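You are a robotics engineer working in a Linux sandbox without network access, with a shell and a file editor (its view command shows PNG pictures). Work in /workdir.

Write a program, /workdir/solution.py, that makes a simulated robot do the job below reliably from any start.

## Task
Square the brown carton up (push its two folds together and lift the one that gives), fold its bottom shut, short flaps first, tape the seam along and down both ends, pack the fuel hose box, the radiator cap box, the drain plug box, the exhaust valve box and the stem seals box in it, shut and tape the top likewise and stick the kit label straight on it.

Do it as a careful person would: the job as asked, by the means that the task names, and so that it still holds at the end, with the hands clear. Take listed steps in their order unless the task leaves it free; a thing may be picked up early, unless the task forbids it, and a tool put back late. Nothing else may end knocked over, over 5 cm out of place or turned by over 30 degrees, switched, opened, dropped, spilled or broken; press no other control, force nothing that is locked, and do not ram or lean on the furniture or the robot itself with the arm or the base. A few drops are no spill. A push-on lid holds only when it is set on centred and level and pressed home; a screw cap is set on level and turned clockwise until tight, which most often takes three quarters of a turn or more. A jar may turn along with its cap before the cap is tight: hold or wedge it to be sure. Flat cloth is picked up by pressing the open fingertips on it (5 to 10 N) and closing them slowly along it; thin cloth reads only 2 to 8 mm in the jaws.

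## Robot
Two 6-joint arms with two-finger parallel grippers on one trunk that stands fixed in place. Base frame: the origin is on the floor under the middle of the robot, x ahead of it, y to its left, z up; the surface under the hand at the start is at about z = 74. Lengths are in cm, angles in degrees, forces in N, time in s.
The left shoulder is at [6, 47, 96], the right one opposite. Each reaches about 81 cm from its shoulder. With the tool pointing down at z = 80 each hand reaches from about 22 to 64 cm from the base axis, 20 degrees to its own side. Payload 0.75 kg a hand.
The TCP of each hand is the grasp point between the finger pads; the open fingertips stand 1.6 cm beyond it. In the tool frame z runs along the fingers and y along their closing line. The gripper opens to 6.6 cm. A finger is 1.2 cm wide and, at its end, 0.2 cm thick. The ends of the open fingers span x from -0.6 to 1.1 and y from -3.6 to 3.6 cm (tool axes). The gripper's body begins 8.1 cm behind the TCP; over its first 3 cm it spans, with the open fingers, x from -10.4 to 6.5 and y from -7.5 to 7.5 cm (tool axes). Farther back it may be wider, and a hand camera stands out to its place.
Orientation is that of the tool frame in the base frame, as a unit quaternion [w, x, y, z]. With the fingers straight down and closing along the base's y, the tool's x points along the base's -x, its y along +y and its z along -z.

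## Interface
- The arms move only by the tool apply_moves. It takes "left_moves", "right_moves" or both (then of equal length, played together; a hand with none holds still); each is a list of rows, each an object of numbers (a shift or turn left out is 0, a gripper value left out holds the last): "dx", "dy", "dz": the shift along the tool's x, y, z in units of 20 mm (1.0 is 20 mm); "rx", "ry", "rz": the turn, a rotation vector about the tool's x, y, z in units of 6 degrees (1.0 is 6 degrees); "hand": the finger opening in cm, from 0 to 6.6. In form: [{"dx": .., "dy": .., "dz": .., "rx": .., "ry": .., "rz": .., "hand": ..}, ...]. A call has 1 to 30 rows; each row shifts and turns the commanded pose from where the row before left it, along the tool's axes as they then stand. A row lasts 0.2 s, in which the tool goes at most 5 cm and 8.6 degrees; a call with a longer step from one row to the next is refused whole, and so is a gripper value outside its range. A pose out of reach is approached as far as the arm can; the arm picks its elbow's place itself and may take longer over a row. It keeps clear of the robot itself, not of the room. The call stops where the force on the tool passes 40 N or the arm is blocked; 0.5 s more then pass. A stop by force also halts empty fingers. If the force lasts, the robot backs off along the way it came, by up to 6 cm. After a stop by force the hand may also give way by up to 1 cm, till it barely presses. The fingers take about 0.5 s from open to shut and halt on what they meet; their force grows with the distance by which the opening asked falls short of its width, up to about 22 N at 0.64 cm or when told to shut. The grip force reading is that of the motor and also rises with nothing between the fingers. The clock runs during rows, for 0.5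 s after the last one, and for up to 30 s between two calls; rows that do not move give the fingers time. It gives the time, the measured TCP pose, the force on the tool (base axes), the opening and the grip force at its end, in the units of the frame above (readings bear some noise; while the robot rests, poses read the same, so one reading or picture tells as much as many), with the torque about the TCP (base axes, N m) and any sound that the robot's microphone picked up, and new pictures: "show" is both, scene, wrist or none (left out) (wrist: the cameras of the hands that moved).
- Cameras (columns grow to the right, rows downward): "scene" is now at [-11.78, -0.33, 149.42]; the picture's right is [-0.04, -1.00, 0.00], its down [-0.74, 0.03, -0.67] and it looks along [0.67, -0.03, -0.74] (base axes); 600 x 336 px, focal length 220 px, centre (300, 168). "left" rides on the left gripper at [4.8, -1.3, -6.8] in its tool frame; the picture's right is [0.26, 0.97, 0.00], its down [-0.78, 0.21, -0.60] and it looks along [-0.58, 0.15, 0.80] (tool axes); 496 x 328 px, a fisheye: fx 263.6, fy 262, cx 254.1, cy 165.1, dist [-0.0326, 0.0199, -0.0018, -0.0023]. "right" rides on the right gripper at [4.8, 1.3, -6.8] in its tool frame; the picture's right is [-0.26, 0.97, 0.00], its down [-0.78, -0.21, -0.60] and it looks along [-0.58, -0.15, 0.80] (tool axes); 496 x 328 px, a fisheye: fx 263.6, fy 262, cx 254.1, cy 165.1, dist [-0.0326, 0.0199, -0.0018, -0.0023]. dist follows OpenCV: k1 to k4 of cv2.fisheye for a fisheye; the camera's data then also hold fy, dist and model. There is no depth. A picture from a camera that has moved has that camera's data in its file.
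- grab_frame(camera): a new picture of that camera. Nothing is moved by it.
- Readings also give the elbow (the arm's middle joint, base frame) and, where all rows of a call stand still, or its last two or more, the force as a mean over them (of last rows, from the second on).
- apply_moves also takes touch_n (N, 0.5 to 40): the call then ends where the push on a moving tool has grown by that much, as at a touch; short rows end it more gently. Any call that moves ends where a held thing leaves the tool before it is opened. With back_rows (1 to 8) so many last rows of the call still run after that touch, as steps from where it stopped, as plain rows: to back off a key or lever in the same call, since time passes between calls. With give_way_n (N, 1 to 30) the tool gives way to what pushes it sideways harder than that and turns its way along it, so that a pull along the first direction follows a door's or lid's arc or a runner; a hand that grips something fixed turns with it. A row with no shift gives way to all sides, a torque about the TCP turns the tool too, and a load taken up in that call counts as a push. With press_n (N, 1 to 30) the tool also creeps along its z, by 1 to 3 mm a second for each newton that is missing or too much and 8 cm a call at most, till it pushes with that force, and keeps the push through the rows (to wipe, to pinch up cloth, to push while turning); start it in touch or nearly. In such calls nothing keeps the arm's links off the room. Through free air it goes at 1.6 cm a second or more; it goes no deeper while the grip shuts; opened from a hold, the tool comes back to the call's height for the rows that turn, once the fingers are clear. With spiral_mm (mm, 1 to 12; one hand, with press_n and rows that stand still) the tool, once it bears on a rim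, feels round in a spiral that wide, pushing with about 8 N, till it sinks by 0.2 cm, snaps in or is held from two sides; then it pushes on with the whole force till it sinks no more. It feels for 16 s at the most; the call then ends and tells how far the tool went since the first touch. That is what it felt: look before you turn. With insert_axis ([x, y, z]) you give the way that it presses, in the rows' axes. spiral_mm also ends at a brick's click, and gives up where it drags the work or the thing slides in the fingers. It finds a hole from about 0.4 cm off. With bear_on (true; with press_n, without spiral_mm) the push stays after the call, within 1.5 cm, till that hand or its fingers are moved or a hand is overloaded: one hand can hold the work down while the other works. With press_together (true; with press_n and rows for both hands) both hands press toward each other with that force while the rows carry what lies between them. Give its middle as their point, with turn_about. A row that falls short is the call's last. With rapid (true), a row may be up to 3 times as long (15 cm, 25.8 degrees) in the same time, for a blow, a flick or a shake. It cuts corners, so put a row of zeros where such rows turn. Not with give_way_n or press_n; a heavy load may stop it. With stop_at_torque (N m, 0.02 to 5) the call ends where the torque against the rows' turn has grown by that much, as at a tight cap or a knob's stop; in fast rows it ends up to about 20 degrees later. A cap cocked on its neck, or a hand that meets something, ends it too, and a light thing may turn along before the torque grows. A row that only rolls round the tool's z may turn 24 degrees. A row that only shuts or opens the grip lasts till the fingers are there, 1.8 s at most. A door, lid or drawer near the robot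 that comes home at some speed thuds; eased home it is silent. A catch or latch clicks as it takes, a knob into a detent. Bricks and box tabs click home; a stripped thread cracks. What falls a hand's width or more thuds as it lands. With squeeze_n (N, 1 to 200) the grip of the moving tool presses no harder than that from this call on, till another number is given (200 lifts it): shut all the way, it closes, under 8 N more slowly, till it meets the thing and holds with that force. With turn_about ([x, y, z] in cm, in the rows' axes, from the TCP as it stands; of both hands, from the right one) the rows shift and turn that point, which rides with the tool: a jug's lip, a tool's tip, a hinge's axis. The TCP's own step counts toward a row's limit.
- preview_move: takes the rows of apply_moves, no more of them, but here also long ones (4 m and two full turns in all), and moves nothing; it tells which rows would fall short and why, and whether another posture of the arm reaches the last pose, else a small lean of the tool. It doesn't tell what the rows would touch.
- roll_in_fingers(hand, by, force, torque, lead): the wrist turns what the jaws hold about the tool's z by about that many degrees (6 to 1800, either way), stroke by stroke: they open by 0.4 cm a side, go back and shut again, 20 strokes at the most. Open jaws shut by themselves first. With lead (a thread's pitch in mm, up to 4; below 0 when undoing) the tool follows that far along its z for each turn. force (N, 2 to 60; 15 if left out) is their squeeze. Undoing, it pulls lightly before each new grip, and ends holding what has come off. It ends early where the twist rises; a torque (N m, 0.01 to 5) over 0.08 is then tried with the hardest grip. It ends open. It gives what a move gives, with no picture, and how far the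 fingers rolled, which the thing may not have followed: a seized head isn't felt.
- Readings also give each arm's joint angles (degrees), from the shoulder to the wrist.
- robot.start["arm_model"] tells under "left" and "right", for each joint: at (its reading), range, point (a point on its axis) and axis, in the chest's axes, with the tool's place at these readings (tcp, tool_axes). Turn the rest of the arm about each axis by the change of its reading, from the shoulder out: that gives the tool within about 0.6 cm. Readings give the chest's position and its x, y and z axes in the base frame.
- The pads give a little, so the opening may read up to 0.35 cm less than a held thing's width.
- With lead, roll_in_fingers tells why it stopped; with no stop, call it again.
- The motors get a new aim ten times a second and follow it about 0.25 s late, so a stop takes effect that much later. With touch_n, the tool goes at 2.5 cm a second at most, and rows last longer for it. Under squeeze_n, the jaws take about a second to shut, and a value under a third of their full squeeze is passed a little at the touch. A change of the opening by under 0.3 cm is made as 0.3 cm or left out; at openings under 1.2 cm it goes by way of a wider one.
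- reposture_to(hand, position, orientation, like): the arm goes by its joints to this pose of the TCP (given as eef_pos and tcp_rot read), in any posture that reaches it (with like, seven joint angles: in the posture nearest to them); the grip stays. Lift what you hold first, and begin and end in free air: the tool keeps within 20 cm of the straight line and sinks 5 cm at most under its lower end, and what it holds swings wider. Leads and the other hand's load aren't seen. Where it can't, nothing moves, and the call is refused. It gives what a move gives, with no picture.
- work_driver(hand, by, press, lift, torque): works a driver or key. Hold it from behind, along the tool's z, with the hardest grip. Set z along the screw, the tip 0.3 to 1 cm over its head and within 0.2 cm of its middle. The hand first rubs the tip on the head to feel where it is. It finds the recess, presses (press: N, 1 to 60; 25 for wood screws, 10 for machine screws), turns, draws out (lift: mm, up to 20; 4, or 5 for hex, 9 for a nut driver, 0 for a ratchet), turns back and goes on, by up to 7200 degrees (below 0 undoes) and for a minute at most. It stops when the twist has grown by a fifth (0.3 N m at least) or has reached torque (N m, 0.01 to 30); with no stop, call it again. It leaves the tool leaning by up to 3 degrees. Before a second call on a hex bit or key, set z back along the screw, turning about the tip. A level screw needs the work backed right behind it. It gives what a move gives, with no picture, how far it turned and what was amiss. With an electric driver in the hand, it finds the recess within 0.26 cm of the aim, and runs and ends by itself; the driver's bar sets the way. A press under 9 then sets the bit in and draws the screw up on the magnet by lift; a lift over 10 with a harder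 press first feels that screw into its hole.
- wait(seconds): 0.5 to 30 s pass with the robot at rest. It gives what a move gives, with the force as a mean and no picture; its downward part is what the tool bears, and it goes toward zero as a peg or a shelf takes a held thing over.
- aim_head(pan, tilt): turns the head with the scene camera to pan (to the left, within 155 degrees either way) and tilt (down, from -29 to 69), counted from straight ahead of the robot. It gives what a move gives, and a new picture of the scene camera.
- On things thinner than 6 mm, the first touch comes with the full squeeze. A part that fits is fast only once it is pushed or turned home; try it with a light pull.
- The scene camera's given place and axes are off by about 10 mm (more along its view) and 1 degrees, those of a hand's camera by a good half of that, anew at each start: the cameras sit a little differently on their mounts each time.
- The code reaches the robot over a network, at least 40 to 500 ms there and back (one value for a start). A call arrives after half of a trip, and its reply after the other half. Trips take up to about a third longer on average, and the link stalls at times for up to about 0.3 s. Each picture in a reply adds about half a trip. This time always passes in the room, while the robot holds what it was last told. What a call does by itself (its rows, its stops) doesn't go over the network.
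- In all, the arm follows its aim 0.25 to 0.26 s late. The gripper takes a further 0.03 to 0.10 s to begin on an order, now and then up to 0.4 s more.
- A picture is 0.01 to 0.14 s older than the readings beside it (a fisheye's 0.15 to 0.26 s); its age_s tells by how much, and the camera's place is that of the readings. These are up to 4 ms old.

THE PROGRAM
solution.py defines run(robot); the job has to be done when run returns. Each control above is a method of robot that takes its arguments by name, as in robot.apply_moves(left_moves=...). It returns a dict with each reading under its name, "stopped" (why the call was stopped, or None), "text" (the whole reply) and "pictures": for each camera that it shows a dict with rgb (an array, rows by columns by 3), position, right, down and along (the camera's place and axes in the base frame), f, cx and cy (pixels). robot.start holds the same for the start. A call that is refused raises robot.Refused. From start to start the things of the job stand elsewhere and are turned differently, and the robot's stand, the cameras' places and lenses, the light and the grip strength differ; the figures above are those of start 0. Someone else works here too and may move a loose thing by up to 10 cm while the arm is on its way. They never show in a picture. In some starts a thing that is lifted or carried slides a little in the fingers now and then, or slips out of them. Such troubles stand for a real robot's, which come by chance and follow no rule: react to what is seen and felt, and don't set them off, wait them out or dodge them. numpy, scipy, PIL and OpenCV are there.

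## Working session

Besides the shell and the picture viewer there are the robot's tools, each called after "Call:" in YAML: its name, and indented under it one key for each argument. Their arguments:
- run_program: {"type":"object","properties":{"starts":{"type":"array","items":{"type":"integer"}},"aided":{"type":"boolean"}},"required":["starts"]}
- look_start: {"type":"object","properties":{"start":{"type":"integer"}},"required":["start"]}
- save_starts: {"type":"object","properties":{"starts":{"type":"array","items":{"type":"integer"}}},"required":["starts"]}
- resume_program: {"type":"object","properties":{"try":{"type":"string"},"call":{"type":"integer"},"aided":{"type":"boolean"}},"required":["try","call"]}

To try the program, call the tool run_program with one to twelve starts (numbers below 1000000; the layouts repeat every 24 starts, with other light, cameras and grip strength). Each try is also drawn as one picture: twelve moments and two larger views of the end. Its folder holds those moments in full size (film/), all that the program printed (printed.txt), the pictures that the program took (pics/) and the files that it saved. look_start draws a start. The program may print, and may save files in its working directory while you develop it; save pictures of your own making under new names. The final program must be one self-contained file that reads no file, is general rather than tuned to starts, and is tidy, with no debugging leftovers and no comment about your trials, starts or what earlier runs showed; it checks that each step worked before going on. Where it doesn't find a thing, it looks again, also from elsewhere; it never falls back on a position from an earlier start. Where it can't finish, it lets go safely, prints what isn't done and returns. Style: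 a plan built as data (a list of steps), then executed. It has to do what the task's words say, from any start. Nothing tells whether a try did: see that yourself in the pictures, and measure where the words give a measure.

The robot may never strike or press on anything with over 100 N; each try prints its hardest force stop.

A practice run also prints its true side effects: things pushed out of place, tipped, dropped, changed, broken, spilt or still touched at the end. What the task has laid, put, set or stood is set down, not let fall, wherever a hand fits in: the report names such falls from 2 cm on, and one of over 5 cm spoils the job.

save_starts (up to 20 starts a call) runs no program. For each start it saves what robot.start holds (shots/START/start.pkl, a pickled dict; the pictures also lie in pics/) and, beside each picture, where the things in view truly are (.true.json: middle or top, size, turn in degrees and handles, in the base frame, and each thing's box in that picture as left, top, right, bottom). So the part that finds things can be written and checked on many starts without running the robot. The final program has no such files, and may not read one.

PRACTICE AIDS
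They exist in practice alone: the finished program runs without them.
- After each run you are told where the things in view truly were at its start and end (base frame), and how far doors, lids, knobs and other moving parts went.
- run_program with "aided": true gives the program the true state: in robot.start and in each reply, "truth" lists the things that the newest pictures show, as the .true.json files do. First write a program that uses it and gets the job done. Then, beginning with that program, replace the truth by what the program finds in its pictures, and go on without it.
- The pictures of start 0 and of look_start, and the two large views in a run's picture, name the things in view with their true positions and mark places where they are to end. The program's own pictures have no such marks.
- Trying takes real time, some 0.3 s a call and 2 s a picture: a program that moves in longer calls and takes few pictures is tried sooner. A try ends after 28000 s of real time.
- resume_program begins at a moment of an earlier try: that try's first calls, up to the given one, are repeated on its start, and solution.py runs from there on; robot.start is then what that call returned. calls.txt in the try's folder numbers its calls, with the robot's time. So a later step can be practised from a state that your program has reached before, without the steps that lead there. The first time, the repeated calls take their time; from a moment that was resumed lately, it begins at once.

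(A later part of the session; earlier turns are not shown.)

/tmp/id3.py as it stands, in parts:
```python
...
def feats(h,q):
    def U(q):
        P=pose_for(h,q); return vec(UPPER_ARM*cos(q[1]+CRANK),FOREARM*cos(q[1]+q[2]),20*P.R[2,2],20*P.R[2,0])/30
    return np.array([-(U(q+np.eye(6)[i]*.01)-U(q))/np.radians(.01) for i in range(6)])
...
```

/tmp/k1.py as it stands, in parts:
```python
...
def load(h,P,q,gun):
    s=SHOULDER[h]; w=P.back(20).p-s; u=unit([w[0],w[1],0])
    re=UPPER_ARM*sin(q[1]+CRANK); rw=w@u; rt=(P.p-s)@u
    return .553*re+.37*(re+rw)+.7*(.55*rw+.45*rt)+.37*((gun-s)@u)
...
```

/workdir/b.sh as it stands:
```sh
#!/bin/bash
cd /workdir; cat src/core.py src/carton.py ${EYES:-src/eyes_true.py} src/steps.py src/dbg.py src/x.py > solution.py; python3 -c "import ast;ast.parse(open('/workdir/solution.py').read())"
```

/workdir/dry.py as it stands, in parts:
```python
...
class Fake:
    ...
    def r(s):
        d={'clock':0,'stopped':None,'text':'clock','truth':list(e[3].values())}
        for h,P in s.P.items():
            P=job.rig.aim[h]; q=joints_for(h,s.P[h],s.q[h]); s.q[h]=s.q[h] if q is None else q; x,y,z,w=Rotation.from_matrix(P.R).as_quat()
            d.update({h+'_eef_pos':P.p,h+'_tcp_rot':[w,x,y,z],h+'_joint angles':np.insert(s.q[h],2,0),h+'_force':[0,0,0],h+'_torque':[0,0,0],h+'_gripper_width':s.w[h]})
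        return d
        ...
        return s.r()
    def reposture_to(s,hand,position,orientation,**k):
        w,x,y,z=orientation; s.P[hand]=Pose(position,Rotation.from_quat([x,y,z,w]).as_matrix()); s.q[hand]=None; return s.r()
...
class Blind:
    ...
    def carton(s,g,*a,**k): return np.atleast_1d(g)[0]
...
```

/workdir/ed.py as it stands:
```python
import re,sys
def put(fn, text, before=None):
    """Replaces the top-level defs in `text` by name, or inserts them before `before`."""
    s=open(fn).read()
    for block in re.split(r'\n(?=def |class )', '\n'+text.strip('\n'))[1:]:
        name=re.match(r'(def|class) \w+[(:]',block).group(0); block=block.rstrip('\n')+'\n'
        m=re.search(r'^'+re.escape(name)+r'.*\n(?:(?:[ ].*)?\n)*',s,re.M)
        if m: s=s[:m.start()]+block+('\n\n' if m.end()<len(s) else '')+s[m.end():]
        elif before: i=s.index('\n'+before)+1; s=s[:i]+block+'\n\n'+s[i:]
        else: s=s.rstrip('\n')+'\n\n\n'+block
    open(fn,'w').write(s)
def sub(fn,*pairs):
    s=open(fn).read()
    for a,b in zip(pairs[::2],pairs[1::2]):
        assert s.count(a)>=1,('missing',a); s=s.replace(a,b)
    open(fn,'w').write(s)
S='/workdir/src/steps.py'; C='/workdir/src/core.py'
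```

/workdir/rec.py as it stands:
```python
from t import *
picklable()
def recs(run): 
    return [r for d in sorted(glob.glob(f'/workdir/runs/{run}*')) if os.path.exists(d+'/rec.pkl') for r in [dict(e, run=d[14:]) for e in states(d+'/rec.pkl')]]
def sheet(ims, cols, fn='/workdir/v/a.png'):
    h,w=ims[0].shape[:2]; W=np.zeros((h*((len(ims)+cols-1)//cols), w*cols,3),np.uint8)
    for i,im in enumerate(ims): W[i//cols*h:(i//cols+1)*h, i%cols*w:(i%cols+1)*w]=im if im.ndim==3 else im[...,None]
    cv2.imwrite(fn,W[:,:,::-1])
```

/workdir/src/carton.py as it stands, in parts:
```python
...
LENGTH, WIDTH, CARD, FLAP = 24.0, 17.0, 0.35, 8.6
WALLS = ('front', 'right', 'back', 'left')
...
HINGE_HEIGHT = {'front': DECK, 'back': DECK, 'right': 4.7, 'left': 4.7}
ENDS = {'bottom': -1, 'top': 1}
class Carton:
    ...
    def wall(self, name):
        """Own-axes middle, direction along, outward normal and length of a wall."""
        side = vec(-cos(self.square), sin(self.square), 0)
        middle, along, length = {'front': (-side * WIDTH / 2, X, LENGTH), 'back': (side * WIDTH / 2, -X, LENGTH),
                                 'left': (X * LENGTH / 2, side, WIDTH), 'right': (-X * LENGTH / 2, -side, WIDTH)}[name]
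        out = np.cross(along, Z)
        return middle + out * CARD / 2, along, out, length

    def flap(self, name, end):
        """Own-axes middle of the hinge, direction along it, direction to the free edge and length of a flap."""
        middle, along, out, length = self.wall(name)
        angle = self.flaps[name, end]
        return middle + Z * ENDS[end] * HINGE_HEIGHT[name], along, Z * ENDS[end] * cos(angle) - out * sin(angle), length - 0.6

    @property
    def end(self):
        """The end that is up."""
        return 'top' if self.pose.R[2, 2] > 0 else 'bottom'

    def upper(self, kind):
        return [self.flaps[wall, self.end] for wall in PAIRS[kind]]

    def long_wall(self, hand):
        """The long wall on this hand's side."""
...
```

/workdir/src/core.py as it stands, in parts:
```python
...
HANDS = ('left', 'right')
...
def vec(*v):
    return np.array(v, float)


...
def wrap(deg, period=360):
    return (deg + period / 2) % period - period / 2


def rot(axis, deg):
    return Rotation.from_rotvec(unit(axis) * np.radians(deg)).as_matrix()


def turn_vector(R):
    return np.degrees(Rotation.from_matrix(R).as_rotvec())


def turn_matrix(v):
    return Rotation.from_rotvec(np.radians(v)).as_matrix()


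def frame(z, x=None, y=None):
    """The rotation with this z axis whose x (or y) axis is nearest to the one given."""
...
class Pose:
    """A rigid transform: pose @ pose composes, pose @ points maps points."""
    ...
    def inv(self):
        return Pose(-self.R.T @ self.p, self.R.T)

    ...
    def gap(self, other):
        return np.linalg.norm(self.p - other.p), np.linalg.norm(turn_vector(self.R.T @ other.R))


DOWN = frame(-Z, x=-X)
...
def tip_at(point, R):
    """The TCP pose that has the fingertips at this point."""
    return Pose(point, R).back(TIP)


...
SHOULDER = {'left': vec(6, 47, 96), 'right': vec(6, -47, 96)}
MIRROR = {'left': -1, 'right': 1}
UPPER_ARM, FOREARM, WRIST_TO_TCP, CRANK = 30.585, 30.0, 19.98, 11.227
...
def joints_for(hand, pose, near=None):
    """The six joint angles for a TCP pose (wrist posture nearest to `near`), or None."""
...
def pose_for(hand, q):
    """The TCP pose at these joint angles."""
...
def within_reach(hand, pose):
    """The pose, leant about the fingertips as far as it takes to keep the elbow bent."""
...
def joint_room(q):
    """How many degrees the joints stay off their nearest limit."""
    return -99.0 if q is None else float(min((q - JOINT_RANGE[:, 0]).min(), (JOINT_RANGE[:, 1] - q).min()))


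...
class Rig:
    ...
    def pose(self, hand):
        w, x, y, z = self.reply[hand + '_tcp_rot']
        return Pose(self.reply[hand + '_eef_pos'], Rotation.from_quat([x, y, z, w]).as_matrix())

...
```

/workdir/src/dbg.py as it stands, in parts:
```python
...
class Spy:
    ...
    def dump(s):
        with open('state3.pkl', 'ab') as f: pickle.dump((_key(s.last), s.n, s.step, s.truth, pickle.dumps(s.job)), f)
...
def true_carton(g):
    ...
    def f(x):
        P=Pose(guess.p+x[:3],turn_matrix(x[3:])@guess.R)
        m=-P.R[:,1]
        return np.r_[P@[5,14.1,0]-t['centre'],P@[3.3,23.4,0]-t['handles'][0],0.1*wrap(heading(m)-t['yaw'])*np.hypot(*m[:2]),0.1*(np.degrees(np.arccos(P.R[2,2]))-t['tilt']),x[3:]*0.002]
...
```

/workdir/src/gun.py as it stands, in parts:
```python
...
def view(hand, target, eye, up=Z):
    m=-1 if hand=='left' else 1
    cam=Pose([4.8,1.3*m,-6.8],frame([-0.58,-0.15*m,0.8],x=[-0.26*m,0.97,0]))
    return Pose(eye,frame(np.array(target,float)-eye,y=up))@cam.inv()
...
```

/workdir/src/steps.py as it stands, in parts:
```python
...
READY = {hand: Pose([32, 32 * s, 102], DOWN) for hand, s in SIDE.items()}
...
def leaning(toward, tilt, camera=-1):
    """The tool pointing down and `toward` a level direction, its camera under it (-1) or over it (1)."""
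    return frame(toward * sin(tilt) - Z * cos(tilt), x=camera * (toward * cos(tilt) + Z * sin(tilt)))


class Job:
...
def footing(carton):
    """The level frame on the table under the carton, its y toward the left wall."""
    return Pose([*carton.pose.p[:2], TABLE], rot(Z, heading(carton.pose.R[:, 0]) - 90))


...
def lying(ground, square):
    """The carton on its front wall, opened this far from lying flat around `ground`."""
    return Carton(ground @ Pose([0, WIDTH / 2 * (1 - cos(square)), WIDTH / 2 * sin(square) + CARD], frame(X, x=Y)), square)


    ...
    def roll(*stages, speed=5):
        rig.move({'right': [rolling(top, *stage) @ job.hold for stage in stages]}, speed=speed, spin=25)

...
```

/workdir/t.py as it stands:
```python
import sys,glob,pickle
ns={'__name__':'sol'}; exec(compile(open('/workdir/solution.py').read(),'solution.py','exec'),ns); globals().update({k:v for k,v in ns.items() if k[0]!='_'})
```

View /workdir/v/a.png

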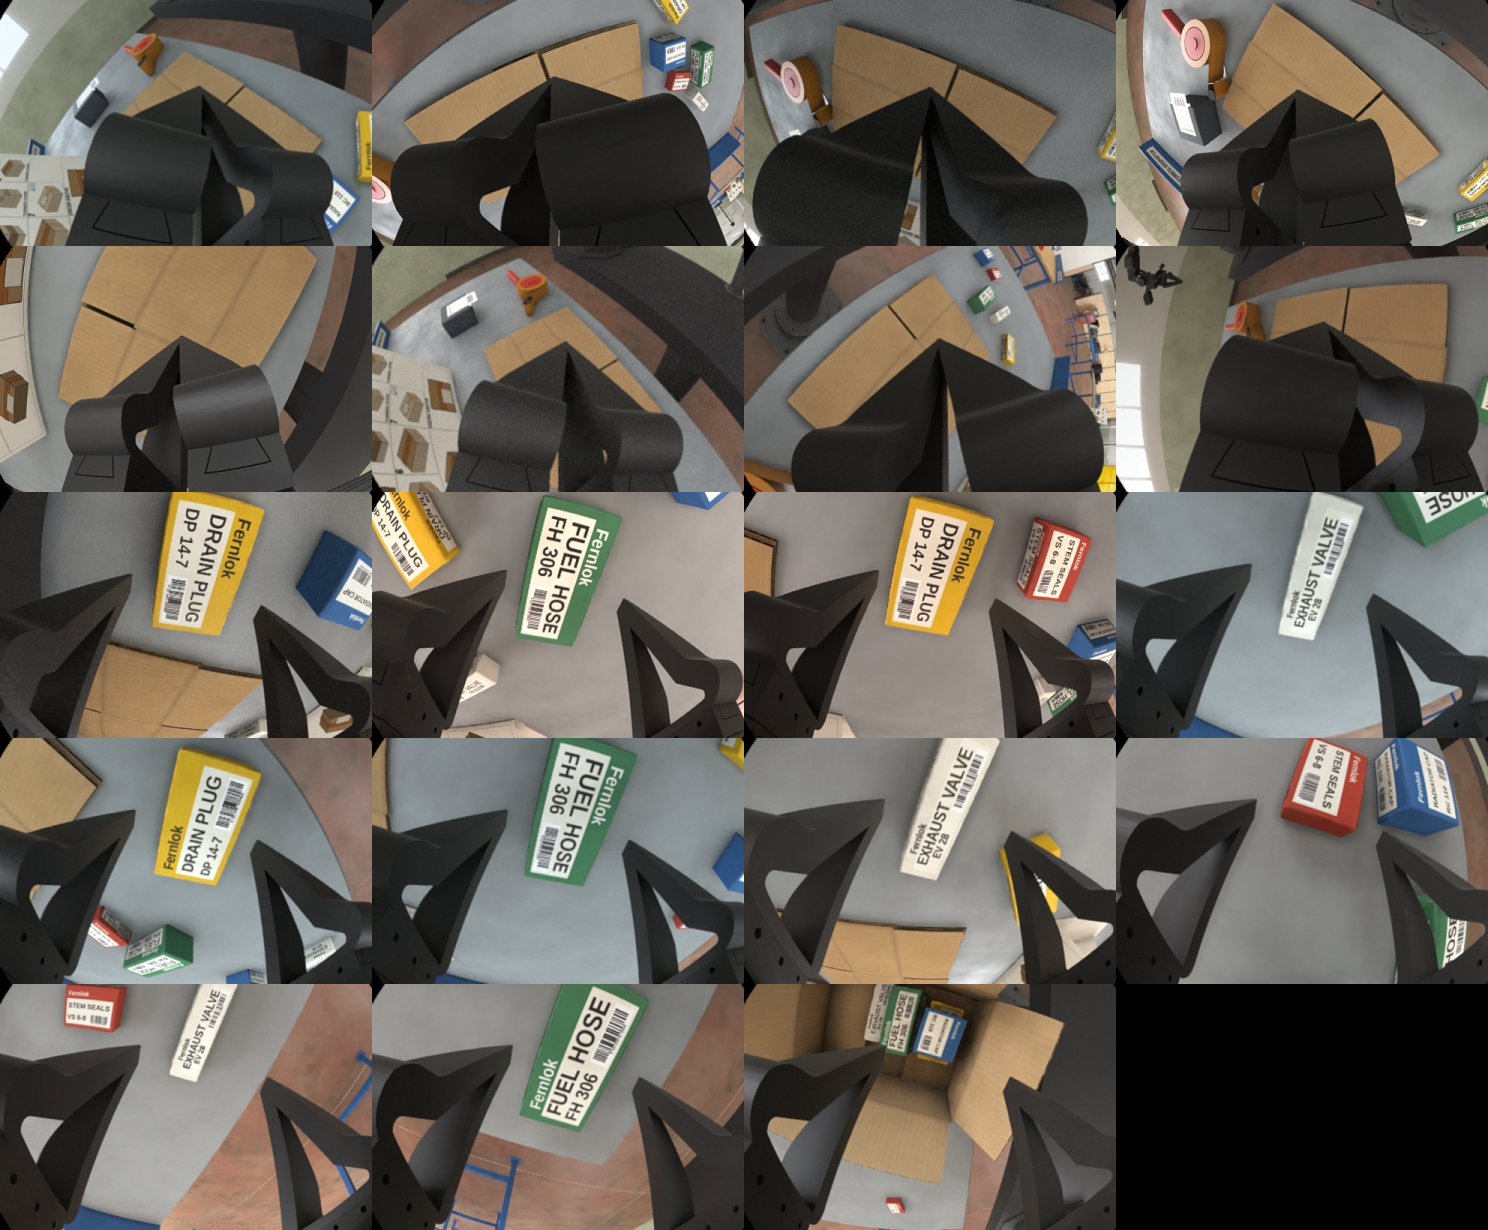

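```bash
cd /workdir && cat > src/vision.py <<'E'


# ---------------------------------------------------------------- fitting blocks to pictures

def ramp(value, low, high):
    return np.clip((value - low) / (high - low), 0, 1)


def tint(hue, width, strength):
    """A measure, 0 to 1, of how well colours match a hue (red 0, green 120, blue 240) of at least this strength."""
    def measure(rgb):
        r, g, b = np.moveaxis(rgb, -1, 0)
        chroma = (r - (g + b) / 2 + 0.866j * (g - b)) / (rgb.max(-1) + 0.1)
        off = np.abs(wrap(np.angle(chroma, deg=True) - hue))
        return ramp(np.abs(chroma), strength / 2, strength) * ramp(off, width + 6, width)
    return measure


def whiteness(rgb):
    return 5 * np.log(np.maximum(rgb.min(-1), 1))


def darkness(rgb):
    return ramp(rgb.max(-1), 0.62, 0.45) * ramp(rgb.min(-1) + 0.05, 0.65 * rgb.max(-1), 0.8 * rgb.max(-1) + 0.01)


CARDBOARD, RED, ORANGE = tint(34, 9, 0.26), tint(2, 12, 0.35), tint(27, 9, 0.6)


class View:
    """A picture, its colours scaled so that the grey table reads 1, and its camera (axes: right, down, along)."""

    def __init__(self, picture, pose):
        self.pose, self.dist = pose, picture.get('dist')
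        self.focal = vec(picture['f'], picture.get('fy', picture['f']))
        self.centre = vec(picture['cx'], picture['cy']) - 0.5
        rgb = picture['rgb'].astype(np.float32)
        height, width = rgb.shape[:2]
        some = rgb[height // 5:-height // 3:2, width // 4:-width // 4:2].reshape(-1, 3) + 1
        grey = vec(140, 140, 140)
        for cast in (0.3, 0.15, 0.08):
            scaled = some / grey
            plain = (np.ptp(np.log(scaled), axis=1) < cast) & (scaled.min(1) > 0.62)
            if plain.sum() > 200:
                grey = np.median(some[plain], axis=0)
        self.rgb = rgb / grey.astype(np.float32)

    def pixels(self, points):
        """Where points, given in the camera's axes, show."""
        off = np.hypot(points[..., 0], points[..., 1]) + 1e-9
        angle = np.minimum(np.arctan2(off, points[..., 2]), 1.4)
        radius = np.tan(angle) if self.dist is None else angle * np.polyval([*self.dist[::-1], 1], angle**2)
        return self.centre + self.focal * points[..., :2] * (radius / off)[..., None]

    def colours(self, pixels, image=None):
        image = self.rgb if image is None else image.astype(np.float32)
        rows = pixels.reshape(-1, *pixels.shape[-2:]).astype(np.float32)
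        return cv2.remap(image, rows, None, cv2.INTER_LINEAR).reshape(pixels.shape[:-1] + image.shape[2:])

    def at(self, points):
        return self.colours(self.pixels(self.pose.inv() @ points))


def block(size, pose=Pose()):
    """A list of one block: its middle and its three half edges."""
    return np.vstack([pose.p, (pose.R * size).T / 2])[None]


def placed(pose, blocks):
    return blocks @ pose.R.T + np.outer((1, 0, 0, 0), pose.p)


def depths(blocks, rays):
    """Per block and ray from the origin: how many ray lengths away they meet."""
    inverse = np.linalg.inv(blocks[:, 1:])
    slope = rays @ inverse + 1e-12
    middle, half = blocks[:, :1] @ inverse / slope, 1 / np.abs(slope)
    enter, leave = (middle - half).max(-1), (middle + half).min(-1)
    return np.where((0 < enter) & (enter < leave), enter, np.inf)


class Outline:
    """Points along the visible outlines of blocks, which are given in a view's axes."""

    def __init__(self, view, blocks):
        pixel = np.linalg.norm(blocks[:, 0], axis=1).mean() / view.focal[0]
        eyes = -(blocks[:, :1] @ np.linalg.inv(blocks[:, 1:]))[:, 0]
        rows = []
        for n, axis, a, b in product(range(len(blocks)), range(3), (-1, 1), (-1, 1)):
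            if (a * eyes[n, axis - 2] > 1) != (b * eyes[n, axis - 1] > 1):
                count = min(40, int(np.linalg.norm(blocks[n, axis + 1]) / pixel / 1.5))
                rows += [(n, axis, 1, *np.roll([(2 * i + 1) / count - 1, a, b], axis)) for i in range(count)]
        rows = np.array(rows)
        self.view, self.owner, self.mix = view, rows[:, 0].astype(int), rows[:, 2:]
        points = self.points(blocks)
        out = np.cross(blocks[self.owner, rows[:, 1].astype(int) + 1], points)
        out *= (pixel * np.sign(np.sum(out * -blocks[self.owner, 0], axis=1)) / np.linalg.norm(out, axis=1))[:, None]
        reach = np.linalg.norm(points, axis=1)
        behind = (depths(blocks, points + 2.5 * out) - 1) * reach
        faces = blocks[:, 3] / np.linalg.norm(blocks[:, 3], axis=1)[:, None]
        flush = (np.abs(np.sum(faces[self.owner] * faces[behind.argmin(0)], axis=1)) > 0.9) & (behind.min(0) < 3)
        shown = ((depths(blocks, points).min(0) - 1) * reach > -0.6) & (behind.min(0) > -3) & ~flush
        self.owner, self.mix, self.inner = self.owner[shown], self.mix[shown], np.isfinite(behind.min(0))[shown]
        along = view.pixels((points + 0.01 * blocks[rows[:, 0].astype(int), rows[:, 1].astype(int) + 1])[shown])
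        self.pixels = view.pixels(points[shown])
        normal = (along - self.pixels) @ [[0, 1], [-1, 0]]
        side = np.sign(np.sum(normal * (view.pixels((points + out)[shown]) - self.pixels), axis=1))
        self.normal = normal * (side / (np.linalg.norm(normal, axis=1) + 1e-9))[:, None]

    def points(self, blocks):
        return np.einsum('nk,nkj->nj', self.mix, blocks[self.owner])

    def shifts(self, blocks):
        """By how many pixels the points move outward when the blocks become these."""
        return np.sum((self.view.pixels(self.points(blocks)) - self.pixels) * self.normal, axis=1)

    def edges(self, stuff, radius):
        """Per point: how far out the picture has an edge of this stuff, and how clear it is."""
        steps = np.arange(-2 * radius - 3, 2 * radius + 3.1, 0.5)
        rgb = cv2.blur(self.view.colours(self.pixels[:, None] + steps[:, None] * self.normal[:, None]), (3, 1))
        like, hidden = stuff(rgb), darkness(rgb)
        slope = np.linalg.norm(rgb[:, 2:] - rgb[:, :-2], axis=-1)
        before, peak, after = slope[:, 2:-4], slope[:, 3:-3], slope[:, 4:-2]
        contrast = ramp(peak / (np.linalg.norm(rgb[:, 4:-4], axis=-1) + 0.2), 0.02, 0.12)
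        clear = np.where(self.inner[:, None], 0.6 * like[:, :-8] * like[:, 8:], np.clip(like[:, :-8] - like[:, 8:], 0, 1))
        clear *= contrast * (1 - hidden[:, 8:]) * (peak > before) * (peak >= after)
        offset = steps[4:-4] + np.clip((after - before) / (8 * peak - 4 * (before + after) + 1e-9), -0.25, 0.25)
        best = np.arange(len(clear)), (clear * np.exp(-(offset / radius)**2 / 2)).argmax(1)
        return offset[best], clear[best]


def fit(view, shape, spread, stuff, radii=(5, 3, 2, 1.5, 1, 1), start=None):
    """The values, within about `spread` of zero, that lay the blocks shape(values) on the picture's edges.

    Also returns the share of the outline that lies on an edge, and the information matrix of the values.
    """
    spread, camera = np.asarray(spread, float), view.pose.inv()
    values = np.zeros(len(spread)) if start is None else np.array(start, float)
    for radius in radii:
        outline = Outline(view, placed(camera, shape(values)))
        offset, clear = outline.edges(stuff, radius)
        slopes = np.array([outline.shifts(placed(camera, shape(values + step))) * 100 for step in np.diag(spread / 100)]).T
        step = np.zeros(len(spread))
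        for tolerance in (2 * radius, radius, 0.6 * radius, 0.6 * radius):
            weight = clear / (1 + ((offset - slopes @ step) / tolerance)**2)**2
            known = slopes.T * weight @ slopes / 6
            step = np.linalg.solve(known + np.eye(len(spread)), slopes.T * weight @ offset / 6 - values / spread)
        values += step * spread
    return values, np.mean(clear * np.exp(-(offset - slopes @ step)**2 / 2 / radius**2)), known / np.outer(spread, spread)


def nudge(values):
    return Pose(values[:3], turn_matrix(values[3:6]))
E
python3 - <<'E'
from ed import *
sub('src/carton.py','''    @property
    def end(self):''','''    def blocks(self):
        panels = []
        for name in WALLS:
            middle, along, out, length = self.wall(name)
            panels.append([middle, along * length / 2, Z * HINGE_HEIGHT[name], out * CARD / 2])
            for end in ENDS:
                hinge, _, way, breadth = self.flap(name, end)
                face = out * way[2] - Z * (way @ out)
                panels.append([hinge + way * FLAP / 2, along * breadth / 2, way * FLAP / 2, face * CARD / 2])
        return placed(self.pose, np.array(panels))

    @property
    def end(self):''','out = np.cross(along, Z)','out = vec(along[1], -along[0], 0)')
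sub('b.sh','src/carton.py','src/carton.py src/vision.py')
E
echo > src/x.py; ./b.sh; cat >> rec.py <<'E'
def given(p): return Pose(p['position'], frame(p['along'], x=p['right']))
def draw(view, blocks, stuff=None, s=2, im=None, col=(0,255,255)):
    if im is None: im=cv2.resize(np.clip(view.rgb*150,0,255).astype(np.uint8),None,fx=s,fy=s,interpolation=cv2.INTER_CUBIC)
    o=Outline(view, placed(view.pose.inv(), blocks)); ok=np.ones(len(o.pixels),bool)
    if stuff: off,cl=o.edges(stuff,1); ok=(abs(off)<1.2)&(cl>0.2)
    for p,k in zip(o.pixels,ok):
        u,v=((p+.5)*s).astype(int)
        if 0<=u<im.shape[1]-1 and 0<=v<im.shape[0]-1: im[v:v+2,u:u+2]=col if k else (255,0,0)
    return im
E
cat > sid.py <<'E'
from rec import *
import time
out=[]; ims=[]; t=time.time()
for run in ['082_start2','082_start6','082_start25','082_start30']:
    R=[r for r in recs(run) if r['run']==run]; T=R[0]['truth']; c=true_carton(T)
    B=c.blocks()
    for i,r in enumerate(R[1:]):
        h=r['arg'][0]; p=r['pics'][h]; v=View(p,given(p))
        shape=lambda x: placed(v.pose@nudge(x).inv()@v.pose.inv(),B)
        x,sc,K=fit(v,shape,[1,1,1,3,3,3],CARDBOARD,(20,12,6,3,2,1.5,1.5))
        out.append(dict(run=run,hand=h,lead=r['arg'][1],x=x,sc=sc,K=K,given=v.pose,reply=r['reply']))
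        if i%22==3: ims.append(draw(v,shape(x),CARDBOARD,1)); print(run,h,x,round(sc,2),np.sqrt(np.diag(np.linalg.inv(K+1e-3*np.eye(6)))).round(2).tolist())
print(time.time()-t); sheet(ims,3); pickle.dump(out,open('v/sid.pkl','wb'))
E
python3 sid.py
```

```text
082_start2 left [ 0.2 -0.1  0.1 -1.3  1.5 -0. ] 0.31 [7.54, 2.42, 2.63, 3.41, 8.0, 1.51]
082_start2 left [ 0.2  0.  -0.3 -0.2  0.4  1.2] 0.37 [3.26, 1.12, 2.24, 2.35, 3.69, 1.85]
082_start2 right [ 0.1  0.5  0.4  0.8  1.7 -3.8] 0.26 [2.91, 1.51, 0.67, 1.58, 3.13, 1.84]
082_start6 left [ 0.   0.5 -0.3  1.1  1.2 -3.6] 0.34 [1.86, 0.86, 0.21, 1.04, 2.17, 0.43]
082_start6 left [-0.3  0.8 -0.   1.2  0.6 -3.9] 0.28 [0.35, 0.28, 0.1, 0.43, 0.63, 0.23]
082_start6 right [ 0.1  0.1 -1.5  1.7 -2.   1.5] 0.39 [0.65, 1.34, 0.28, 1.61, 0.79, 0.63]
082_start25 left [ 0.5 -0.1  0.2  0.7  3.5  1.7] 0.25 [2.09, 5.52, 0.9, 6.19, 2.08, 2.2]
082_start25 left [ 0.5 -0.   0.6  1.6  3.   0.3] 0.5 [0.47, 1.25, 0.26, 1.42, 0.56, 0.48]
082_start25 right [ 0.2  0.1 -1.5  0.1 -0.9  3.2] 0.36 [1.28, 1.15, 0.17, 1.29, 1.44, 0.73]
082_start30 left [ 0.1  0.2 -1.2  1.5  1.9 -4.1] 0.3 [0.82, 0.59, 0.14, 0.79, 1.01, 0.33]
082_start30 left [ 0.2  0.  -1.1  1.1  1.1 -4.6] 0.24 [0.5, 0.38, 0.14, 0.53, 0.85, 0.28]
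082_start30 right [-0.2  0.   0.2  1.6 -2.4  1.3] 0.36 [0.83, 1.05, 0.35, 1.29, 1.07, 0.57]
68.36058115959167
```

View /workdir/v/a.png

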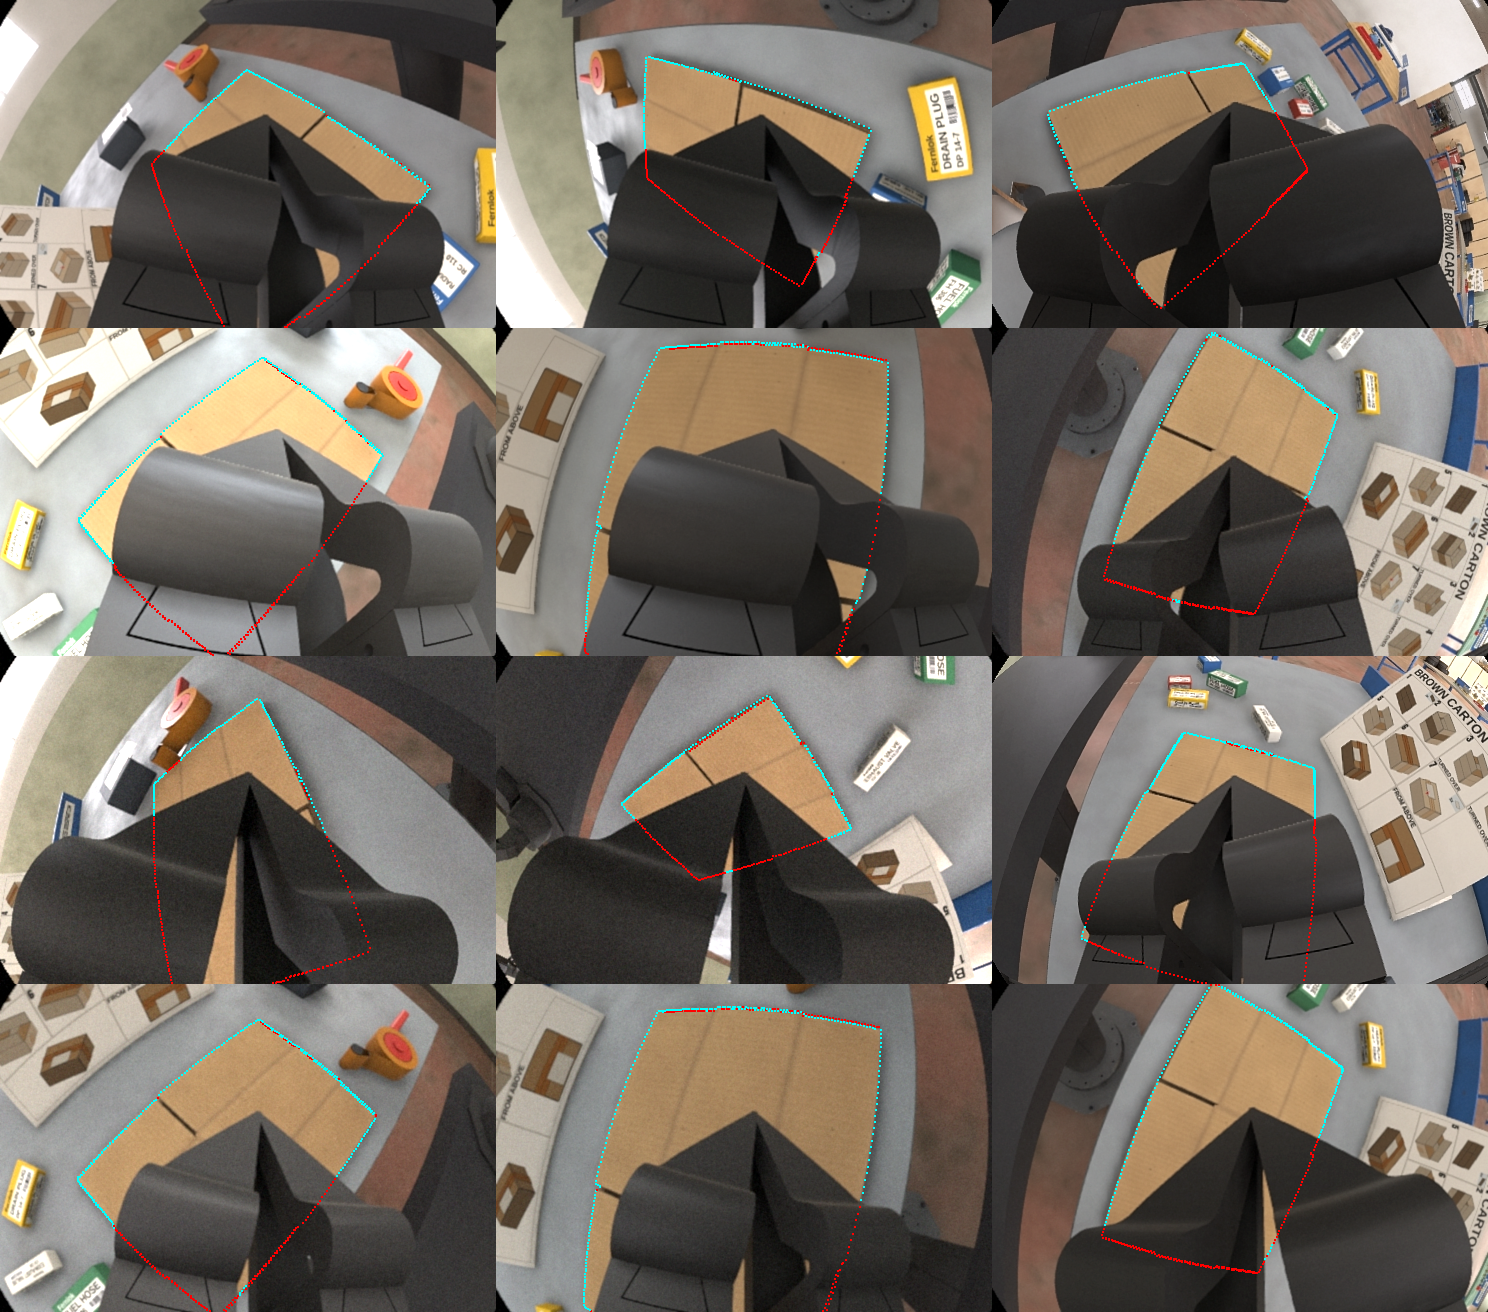

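```bash
cd /workdir && cat > sid2.py <<'E'
from rec import *
np.set_printoptions(precision=2)
D=pickle.load(open('v/sid.pkl','rb'))
def chain(hand,q):
    m=MIRROR[hand]; sw=rot(Z,m*q[0]); fo=sw@rot(Y,q[1]+q[2]); S=SHOULDER[hand]
    E=S+UPPER_ARM*sw@rot(Y,q[1]+CRANK)@Z; W=E+FOREARM*fo@Z; r=fo@rot(Z,m*q[3]); T=pose_for(hand,q)
    ax=np.array([m*Z,sw@Y,sw@Y,m*fo@Z,r@Y,m*T.R[:,2]]); pt=np.array([S,S,E,W,W,W])
    ms=[(1.2,(S+E)/2,1),(1.0,(E+W)/2,2),(0.8,T@vec(0.5,0,-12),5)]
    tau=np.array([sum(M*0.0981*np.cross(c-pt[j],-Z)@ax[j] for M,c,k in ms if j<=k) for j in range(6)])
    return ax,pt,tau
for d in D:
    h=d['hand']; q=np.delete(d['reply'][h+'_joint angles'],2); ax,pt,tau=chain(h,q); C=d['given']
    d['q']=q; d['tau']=tau; d['J']=np.vstack([C.R.T@np.cross(ax,C.p-pt).T*np.pi/180, C.R.T@ax.T])
    P=np.diag(1/vec(1,1,1,3,3,3)**2); w,V=np.linalg.eigh(d['K']+P); d['L']=(V*np.sqrt(np.clip(np.linalg.eigvalsh(d['K']),0,None))).T
    w,V=np.linalg.eigh(d['K']); w=np.clip(w,1e-6,None); d['L']=(V*np.sqrt(w)).T; d['y']=np.where(w>0.05,(V/np.sqrt(w)).T@((d['K']+P)@d['x']),d['L']@d['x'])
def reg(G,feats,show=True):
    A=np.vstack([d['L']@np.hstack([np.eye(6)]+[d['J']*f(d) for f in feats.values()]) for d in G]); y=np.concatenate([d['y'] for d in G])
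    pr=np.r_[[.5]*3,[.6]*3,[3]*6*len(feats)]; w=np.ones(len(y))
    for _ in range(8):
        H=A.T*w@A+np.diag(pr**-2.); x=np.linalg.solve(H,A.T*w@y); r=y-A@x; w=np.repeat(1/(1+(r.reshape(-1,6)**2).mean(1)/2),6)
    print(G[0]['run'],G[0]['hand'],'chi %.2f -> %.2f'%(np.median(np.sqrt((y.reshape(-1,6)**2).mean(1))),np.median(np.sqrt((r.reshape(-1,6)**2).mean(1)))),end='\n' if show else ' | ')
    if show:
        sd=np.sqrt(np.diag(np.linalg.inv(H))).reshape(-1,6)
        for n,v,s in zip(['mount',*feats],x.reshape(-1,6),sd): print('   %6s'%n,v,'+-',s.round(1))
    return x
F=dict(off=lambda d:1,tau=lambda d:d['tau'],sgn=lambda d:np.tanh(d['tau']/0.05)*vec(0,0,0,1,1,0),lead=lambda d:d['lead'])
groups=[[d for d in D if d['run']==r and d['hand']==h] for r in sorted({d['run'] for d in D}) for h in HANDS]
if __name__=='__main__':
  for ks in (['off'],['off','tau'],['off','lead'],['off','tau','sgn'],['off','tau','sgn','lead']):
    print(ks)
    for G in groups[:4]: reg(G,{k:F[k] for k in ks},False)
    print()
  for G in groups[:8]: reg(G,{k:F[k] for k in ['off','tau','sgn','lead']})
E
python3 sid2.py
```

```text
['off']
082_start2 left chi 7.71 -> 0.60 | 082_start2 right chi 10.14 -> 0.55 | 082_start25 left chi 18.81 -> 0.69 | 082_start25 right chi 9.27 -> 0.64 | 
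['off', 'tau']
082_start2 left chi 7.71 -> 0.51 | 082_start2 right chi 10.14 -> 0.52 | 082_start25 left chi 18.81 -> 0.67 | 082_start25 right chi 9.27 -> 0.62 | 
['off', 'lead']
082_start2 left chi 7.71 -> 0.60 | 082_start2 right chi 10.14 -> 0.52 | 082_start25 left chi 18.81 -> 0.61 | 082_start25 right chi 9.27 -> 0.63 | 
['off', 'tau', 'sgn']
082_start2 left chi 7.71 -> 0.53 | 082_start2 right chi 10.14 -> 0.47 | 082_start25 left chi 18.81 -> 0.61 | 082_start25 right chi 9.27 -> 0.55 | 
['off', 'tau', 'sgn', 'lead']
082_start2 left chi 7.71 -> 0.50 | 082_start2 right chi 10.14 -> 0.47 | 082_start25 left chi 18.81 -> 0.56 | 082_start25 right chi 9.27 -> 0.56 | 
082_start2 left chi 7.71 -> 0.50
    mount [-0.2   0.13 -0.59  0.36 -0.31 -0.23] +- [0.1 0.1 0.1 0.1 0.4 0.5]
      off [ 0.9  -0.57  0.59 -1.8  -1.4   1.04] +- [0.  0.2 0.2 0.  0.1 0.6]
      tau [ 0.    0.02 -0.04  0.49  0.35  1.52] +- [3.  0.  0.  0.2 0.2 2.1]
      sgn [ 0.    0.    0.   -0.02 -0.02  0.  ] +- [3. 3. 3. 0. 0. 3.]
     lead [ 0.02 -0.01  0.01 -0.05 -0.01  0.03] +- [0. 0. 0. 0. 0. 0.]
082_start2 right chi 10.14 -> 0.47
    mount [ 0.19  0.52  0.48  0.42 -0.23 -0.43] +- [0.1 0.1 0.1 0.1 0.4 0.5]
      off [ 0.    0.1  -0.2  -0.16  0.5  -4.07] +- [0.  0.2 0.2 0.  0.1 0.6]
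      tau [ 0.    0.   -0.01 -0.1  -0.12 -1.8 ] +- [3.  0.  0.1 0.2 0.2 2.2]
      sgn [ 0.    0.    0.   -0.04  0.01  0.  ] +- [3. 3. 3. 0. 0. 3.]
     lead [ 0.    0.    0.01 -0.02  0.02 -0.01] +- [0. 0. 0. 0. 0. 0.]
082_start25 left chi 18.81 -> 0.56
    mount [ 0.36 -0.14  0.76 -0.55  0.03 -0.13] +- [0.1 0.  0.1 0.1 0.4 0.5]
      off [ 0.67  1.01 -0.34 -3.09  0.95  1.97] +- [0.  0.2 0.2 0.  0.  0.6]
      tau [ 0.   -0.05 -0.03 -0.34 -0.33  0.02] +- [3.  0.  0.1 0.2 0.1 2. ]
      sgn [0.   0.   0.   0.03 0.02 0.  ] +- [3. 3. 3. 0. 0. 3.]
     lead [ 0.   -0.01 -0.02 -0.02 -0.03 -0.01] +- [0. 0. 0. 0. 0. 0.]
082_start25 right chi 9.27 -> 0.56
    mount [ 0.18  0.08 -1.23  0.06  0.19  0.34] +- [0.1 0.  0.1 0.1 0.4 0.5]
      off [-0.08 -0.33 -0.19  0.53 -0.09  3.42] +- [0.  0.2 0.2 0.  0.1 0.6]
      tau [ 0.    0.03  0.05  0.59  0.3  -0.79] +- [3.  0.  0.1 0.2 0.2 2.1]
      sgn [ 0.    0.    0.   -0.1  -0.03  0.  ] +- [3. 3. 3. 0. 0. 3.]
     lead [ 0.03 -0.01  0.01  0.   -0.    0.03] +- [0. 0. 0. 0. 0. 0.]
082_start30 left chi 12.76 -> 0.61
    mount [ 0.   -0.35 -1.15 -0.16 -0.13 -0.5 ] +- [0.1 0.1 0.1 0.1 0.4 0.5]
      off [-0.   -0.66  0.54  0.47 -1.64  4.48] +- [0.  0.3 0.2 0.  0.1 0.6]
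      tau [0.   0.04 0.07 0.17 0.2  2.9 ] +- [3.  0.  0.  0.2 0.1 2.1]
      sgn [ 0.    0.    0.    0.02 -0.    0.  ] +- [3. 3. 3. 0. 0. 3.]
     lead [ 0.   -0.   -0.01 -0.03  0.02 -0.02] +- [0. 0. 0. 0. 0. 0.]
082_start30 right chi 14.73 -> 0.65
    mount [-0.47 -0.19  0.49  0.29 -0.11  0.1 ] +- [0.1 0.1 0.1 0.1 0.4 0.5]
      off [-1.35  0.02 -0.54  3.12  1.91 -0.42] +- [0.  0.2 0.2 0.  0.1 0.6]
      tau [ 0.    0.01 -0.02  0.01 -0.02 -0.65] +- [3.  0.  0.1 0.2 0.2 2.2]
      sgn [ 0.    0.    0.   -0.08 -0.    0.  ] +- [3. 3. 3. 0. 0. 3.]
     lead [ 0.   -0.02 -0.01 -0.02 -0.    0.02] +- [0. 0. 0. 0. 0. 0.]
082_start6 left chi 10.22 -> 0.61
    mount [-0.62  0.6  -0.07  0.11 -0.06 -0.24] +- [0.1 0.1 0.1 0.1 0.4 0.5]
      off [-0.02 -0.88  0.82  0.51 -1.64  3.81] +- [0.  0.3 0.2 0.  0.1 0.6]
      tau [0.   0.06 0.   0.33 0.07 0.59] +- [3.  0.  0.1 0.2 0.2 2.2]
      sgn [ 0.    0.    0.   -0.02  0.02  0.  ] +- [3. 3. 3. 0. 0. 3.]
     lead [-0.02 -0.01 -0.   -0.03 -0.   -0.08] +- [0. 0. 0. 0. 0. 0.]
082_start6 right chi 18.46 -> 0.71
    mount [ 0.21 -0.07 -1.39  0.37 -0.23 -0.05] +- [0.1 0.1 0.1 0.1 0.4 0.5]
      off [-1.43 -0.07 -0.35  3.06  1.87 -0.43] +- [0.  0.2 0.2 0.  0.1 0.6]
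      tau [ 0.    0.   -0.06  0.13  0.05 -1.56] +- [3.  0.  0.  0.2 0.2 2.2]
      sgn [ 0.    0.    0.   -0.04 -0.    0.  ] +- [3. 3. 3. 0. 0. 3.]
     lead [-0.01 -0.01  0.   -0.01  0.01  0.05] +- [0. 0. 0. 0. 0. 0.]
```

```bash
cd /workdir && python3 - <<'E'
from rec import *
np.set_printoptions(precision=2)
for run in ['082_start2','082_start25','082_start30']:
    R=[r for r in recs(run) if r['run']==run]; c=true_carton(R[0]['truth']); g=footing(c)
    e=[]
    ring=g@np.array([(x,y,0) for x in (-17,17) for y in np.linspace(-20,20,30)])
    for h in ('left','right','scene'):
        G=[]
        for r in R[1:]:
            if h in r['pics']:
                p=r['pics'][h]; v=View(p,given(p)); C=v.colours(v.pixels(v.pose.inv()@ring),p['rgb']); C=C[(C.min(1)>85)&(np.ptp(C,axis=1)<28)]
                if len(C)>10: G.append(np.median(C,0))
        G=np.array(G); print(run,h,np.percentile(G[:,1],[0,25,50,75,100]),(G/G[:,1:2]).mean(0),(G/G[:,1:2]).std(0))
    for r in R[1:]:
        h=r['arg'][0]; q=np.delete(r['reply'][h+'_joint angles'],2); w,x,y,z=r['reply'][h+'_tcp_rot']; P=Pose(r['reply'][h+'_eef_pos'],Rotation.from_quat([x,y,z,w]).as_matrix())
        M=P.inv()@given(r['pics'][h]); Q=pose_for(h,q)
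        e.append([*(Q.p-P.p),Q.gap(P)[1],*M.p,*turn_vector(M.R),*r['reply']['chest position']])
    e=np.array(e)[:32]; print(e.mean(0),'\n',e.std(0))
print({k:(v if k!='rgb' else 0) for k,v in R[1]['pics']['left'].items()}, list(R[1]['pics']['left']['along']), R[1]['reply']['left_tcp_rot'], R[1]['reply']['left_joint angles'])
print(np.ptp([r['pics']['scene']['position'] for r in R],axis=0), np.ptp([r['pics']['scene']['along'] for r in R],axis=0)*57)
E
```

```text
082_start2 left [107.31 126.79 136.39 141.85 152.75] [0.93 1.   1.02] [0.01 0.   0.01]
082_start2 right [120.69 139.23 143.85 147.66 159.07] [0.98 1.   1.01] [0. 0. 0.]
082_start2 scene [114.73 116.65 117.31 117.82 118.1 ] [0.99 1.   0.99] [0. 0. 0.]
[ -0.01   0.    -0.01   0.11   4.78  -1.2   -6.78 -31.12 -24.02  72.46   0.     0.01  95.98] 
 [0.02 0.02 0.03 0.05 0.03 0.04 0.03 0.12 0.12 0.17 0.   0.   0.  ]
082_start25 left [ 97.06 104.32 108.33 113.78 119.87] [0.96 1.   1.  ] [0.01 0.   0.01]
082_start25 right [116.9  126.04 129.31 134.05 141.42] [0.98 1.   0.99] [0. 0. 0.]
082_start25 scene [101.86 113.53 114.33 115.31 119.43] [0.97 1.   0.98] [0.01 0.   0.01]
[ -0.01  -0.01  -0.     0.13   4.79  -1.21  -6.78 -31.12 -23.99  72.42   0.01  -0.01  96.  ] 
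 [0.03 0.02 0.03 0.05 0.04 0.04 0.04 0.13 0.1  0.16 0.   0.   0.  ]
082_start30 left [ 94.17 117.84 126.63 130.05 143.12] [0.98 1.   1.  ] [0.01 0.   0.01]
082_start30 right [103.59 126.48 129.93 135.37 145.44] [0.99 1.   1.  ] [0.03 0.   0.01]
082_start30 scene [126.92 131.88 132.61 133.86 134.71] [0.95 1.   1.02] [0. 0. 0.]
[ -0.01  -0.01  -0.     0.12   4.78  -1.2   -6.77 -31.11 -24.    72.41   0.01   0.01  96.  ] 
 [0.03 0.03 0.03 0.05 0.04 0.05 0.03 0.14 0.14 0.2  0.   0.   0.  ]
{'position': array([39.49, 21.66, 98.3 ]), 'right': array([-0.19,  0.6 , -0.77]), 'down': array([ 0.98,  0.12, -0.15]), 'along': array([ 0.  , -0.79, -0.61]), 'f': 263.6, 'cx': 254.1, 'cy': 165.1, 'fy': 262.0, 'dist': array([-0.03,  0.02, -0.  , -0.  ]), 'model': 'fisheye', 'age_s': 0.223, 'rgb': 0} [np.float64(0.0017), np.float64(-0.7892), np.float64(-0.614)] [-0.262, 0.161, 0.822, -0.479] [21.6, 36.6, 0.0, 84.0, 60.5, 92.3, -17.5]
[0. 0. 0.] [0. 0. 0.]
```

```bash
cd /workdir && cat > design.py <<'E'
from sid2 import *
rng=np.random.default_rng(0)
J=[r for r in recs('081') if r['kind']=='jaws']
mask={h:cv2.dilate((np.max([r['pics'][h]['rgb'].max(-1) for r in J],0)<85).astype(np.uint8),np.ones((25,25))) for h in HANDS}
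body=np.array([[0,4,1.6],[0,-4,1.6],[7,0,-7],[-11,0,-10],[0,8,-9],[0,-8,-9],[0,0,-22]])
def safe(P):
    B=P@body; return B[:,2].min()>87 and B[:,0].max()<56 and B[:,0].min()>17 and abs(B[:,1]).max()<50
mount={h:pose_for(h,np.delete(J[0]['reply'][h+'_joint angles'],2)).inv()@given(J[0]['pics'][h]) for h in HANDS}
V={h:View(J[0]['pics'][h],Pose()) for h in HANDS}
cases=[(h,lying(Pose([x,y,74],rot(Z,a)),2)) for h,x,y,a in [('left',28,-8,0),('left',47,-12,-14),('right',30,3,20),('right',47,0,0)]]
C=[]
while len(C)<260:
    cam=vec(rng.uniform(22,54),rng.uniform(-12,32),rng.uniform(95,112)); R=frame(vec(39,-2,74)+rng.normal(0,3,3)-cam,x=rng.normal(0,1,3))@rot(X,-8)
    P=Pose(cam,R)@mount['left'].inv(); q=joints_for('left',P)
    if joint_room(q)<14 or q[4]<15: continue
    q=np.round(q/5)*5; P=pose_for('left',q)
    if not safe(P) or within_reach('left',P).gap(P)[1]>0.1: continue
    I=[]
    for h,c in cases:
        cp=pose_for(h,q)@mount[h]; B=c.blocks(); o=Outline(V[h],placed(cp.inv(),B))
        ok=(V[h].colours(o.pixels,1-mask[h])>0.9)&~o.inner
        S=np.array([o.shifts(placed((cp@nudge(e)).inv(),B))*100 for e in np.eye(6)/100]).T[ok]
        ax,pt,_=chain(h,q); Jq=np.vstack([cp.R.T@np.cross(ax,cp.p-pt).T*np.pi/180,cp.R.T@ax.T])
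        Jc=np.vstack([cp.R.T@np.array([X,Y,np.cross(Z,cp.p-c.pose.p)*np.pi/180]).T,cp.R.T@np.array([0*X,0*X,Z]).T])
        A=S@np.hstack([Jq,np.eye(6),Jc]); I.append(A.T@A/12)
    C.append((q,np.array(I)))
P0=np.diag(1/vec(1,1,1,3,3,3,.5,.5,1,.5,.5,.5,2,2,2)**2)
W=np.zeros((15,15))
for R in (DOWN,leaning(-Y,50),rot(Z,90)@DOWN):
  for p in ([35,0,85],[45,40,78],[30,10,95]):
    ax,pt,_=chain('left',joints_for('left',within_reach('left',tip_at(p,R)))); G=np.cross(ax,p-pt).T*np.pi/180; W[:6,:6]+=G.T@G/9
II=np.array([c[1] for c in C]); Q=np.array([c[0] for c in C]); q0=joints_for('left',READY['left'])
from itertools import permutations
def ok(a,b): return all(safe(pose_for('left',a+(b-a)*s)) for s in np.linspace(0,1,15))
for n in (4,6):
  for trial in range(1 if n==4 else 8):
    pool=rng.permutation(len(C))[:150]; sel=list(pool[:n])
    for it in range(3*n):
        rest=sel[1:]; cost=np.einsum('ij,ckji->c',W,np.linalg.inv(P0+II[rest].sum(0)+II[pool]))/4; sel=rest+[pool[cost.argmin()]]
    N=[q0]+list(Q[sel]); M=np.array([[abs(a-b).max()+(0 if ok(a,b) else 1e4) for b in N] for a in N])
    best=min((sum(M[a,b] for a,b in zip((0,)+p,p+(0,))),p) for p in permutations(range(1,n+1)))
    print(n,'rms %.3f'%np.sqrt(cost.min()),round(best[0]),[tuple(map(int,N[i])) for i in best[1]] if best[0]<1e4 else '')
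E
python3 design.py
```

```text
4 rms 0.666 536 [(5, 20, 130, 85, 80, -25), (40, 45, 40, 30, 85, 135), (30, -30, 150, 100, 25, 85), (75, 40, 65, -30, 85, -5)]
6 rms 0.661 660 [(15, 25, 95, 65, 60, 120), (60, 10, 95, 0, 25, 130), (55, 5, 135, -160, 15, -10), (75, 35, 65, -40, 65, -160), (35, -5, 130, 25, 25, -100), (50, 35, 65, 0, 90, -35)]
6 rms 0.661 691 [(15, 30, 90, 60, 90, 30), (50, -10, 125, 65, 25, 45), (40, 50, 40, 10, 90, -70), (40, -10, 135, 5, 25, -75), (55, 5, 135, -160, 15, -10), (70, 35, 70, -15, 75, 45)]
6 rms 0.661 650 [(55, 0, 135, -135, 15, 0), (75, 35, 65, -40, 65, -160), (40, 50, 40, 10, 90, -70), (50, 10, 110, 20, 35, 15), (20, 30, 90, 65, 80, 45), (30, -20, 130, 65, 20, 105)]
6 rms 0.660 695 [(20, 35, 70, 40, 95, -75), (40, -10, 135, 5, 25, -75), (70, 50, 50, -35, 90, -70), (55, 5, 135, -160, 15, -10), (60, 10, 95, 0, 25, 130), (20, 30, 90, 65, 80, 45)]
6 rms 0.660 670 [(35, -15, 140, 35, 35, -60), (20, 35, 70, 40, 95, -75), (65, 40, 40, -30, 110, -70), (60, 0, 130, -85, 15, -60), (60, 10, 95, 0, 25, 130), (15, 25, 95, 65, 60, 120)]
6 rms 0.660 575 [(45, 45, 40, 25, 75, 145), (50, -10, 125, 65, 25, 45), (75, 40, 65, -30, 85, -5), (65, 40, 40, -30, 110, -70), (20, 35, 70, 40, 95, -75), (55, -15, 135, -20, 35, -35)]
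6 rms 0.661 656 [(55, 0, 125, -30, 25, -60), (70, 50, 40, -30, 80, -150), (50, -10, 125, 65, 25, 45), (5, 20, 130, 85, 80, -25), (25, 35, 70, 60, 80, 65), (70, 35, 70, -15, 75, 45)]
6 rms 0.661 676 [(70, 50, 50, -35, 90, -70), (55, 5, 135, -160, 15, -10), (45, 45, 40, 25, 75, 145), (10, 10, 130, 100, 50, 105), (15, 30, 90, 60, 90, 30), (50, 10, 110, 20, 35, 15)]
```

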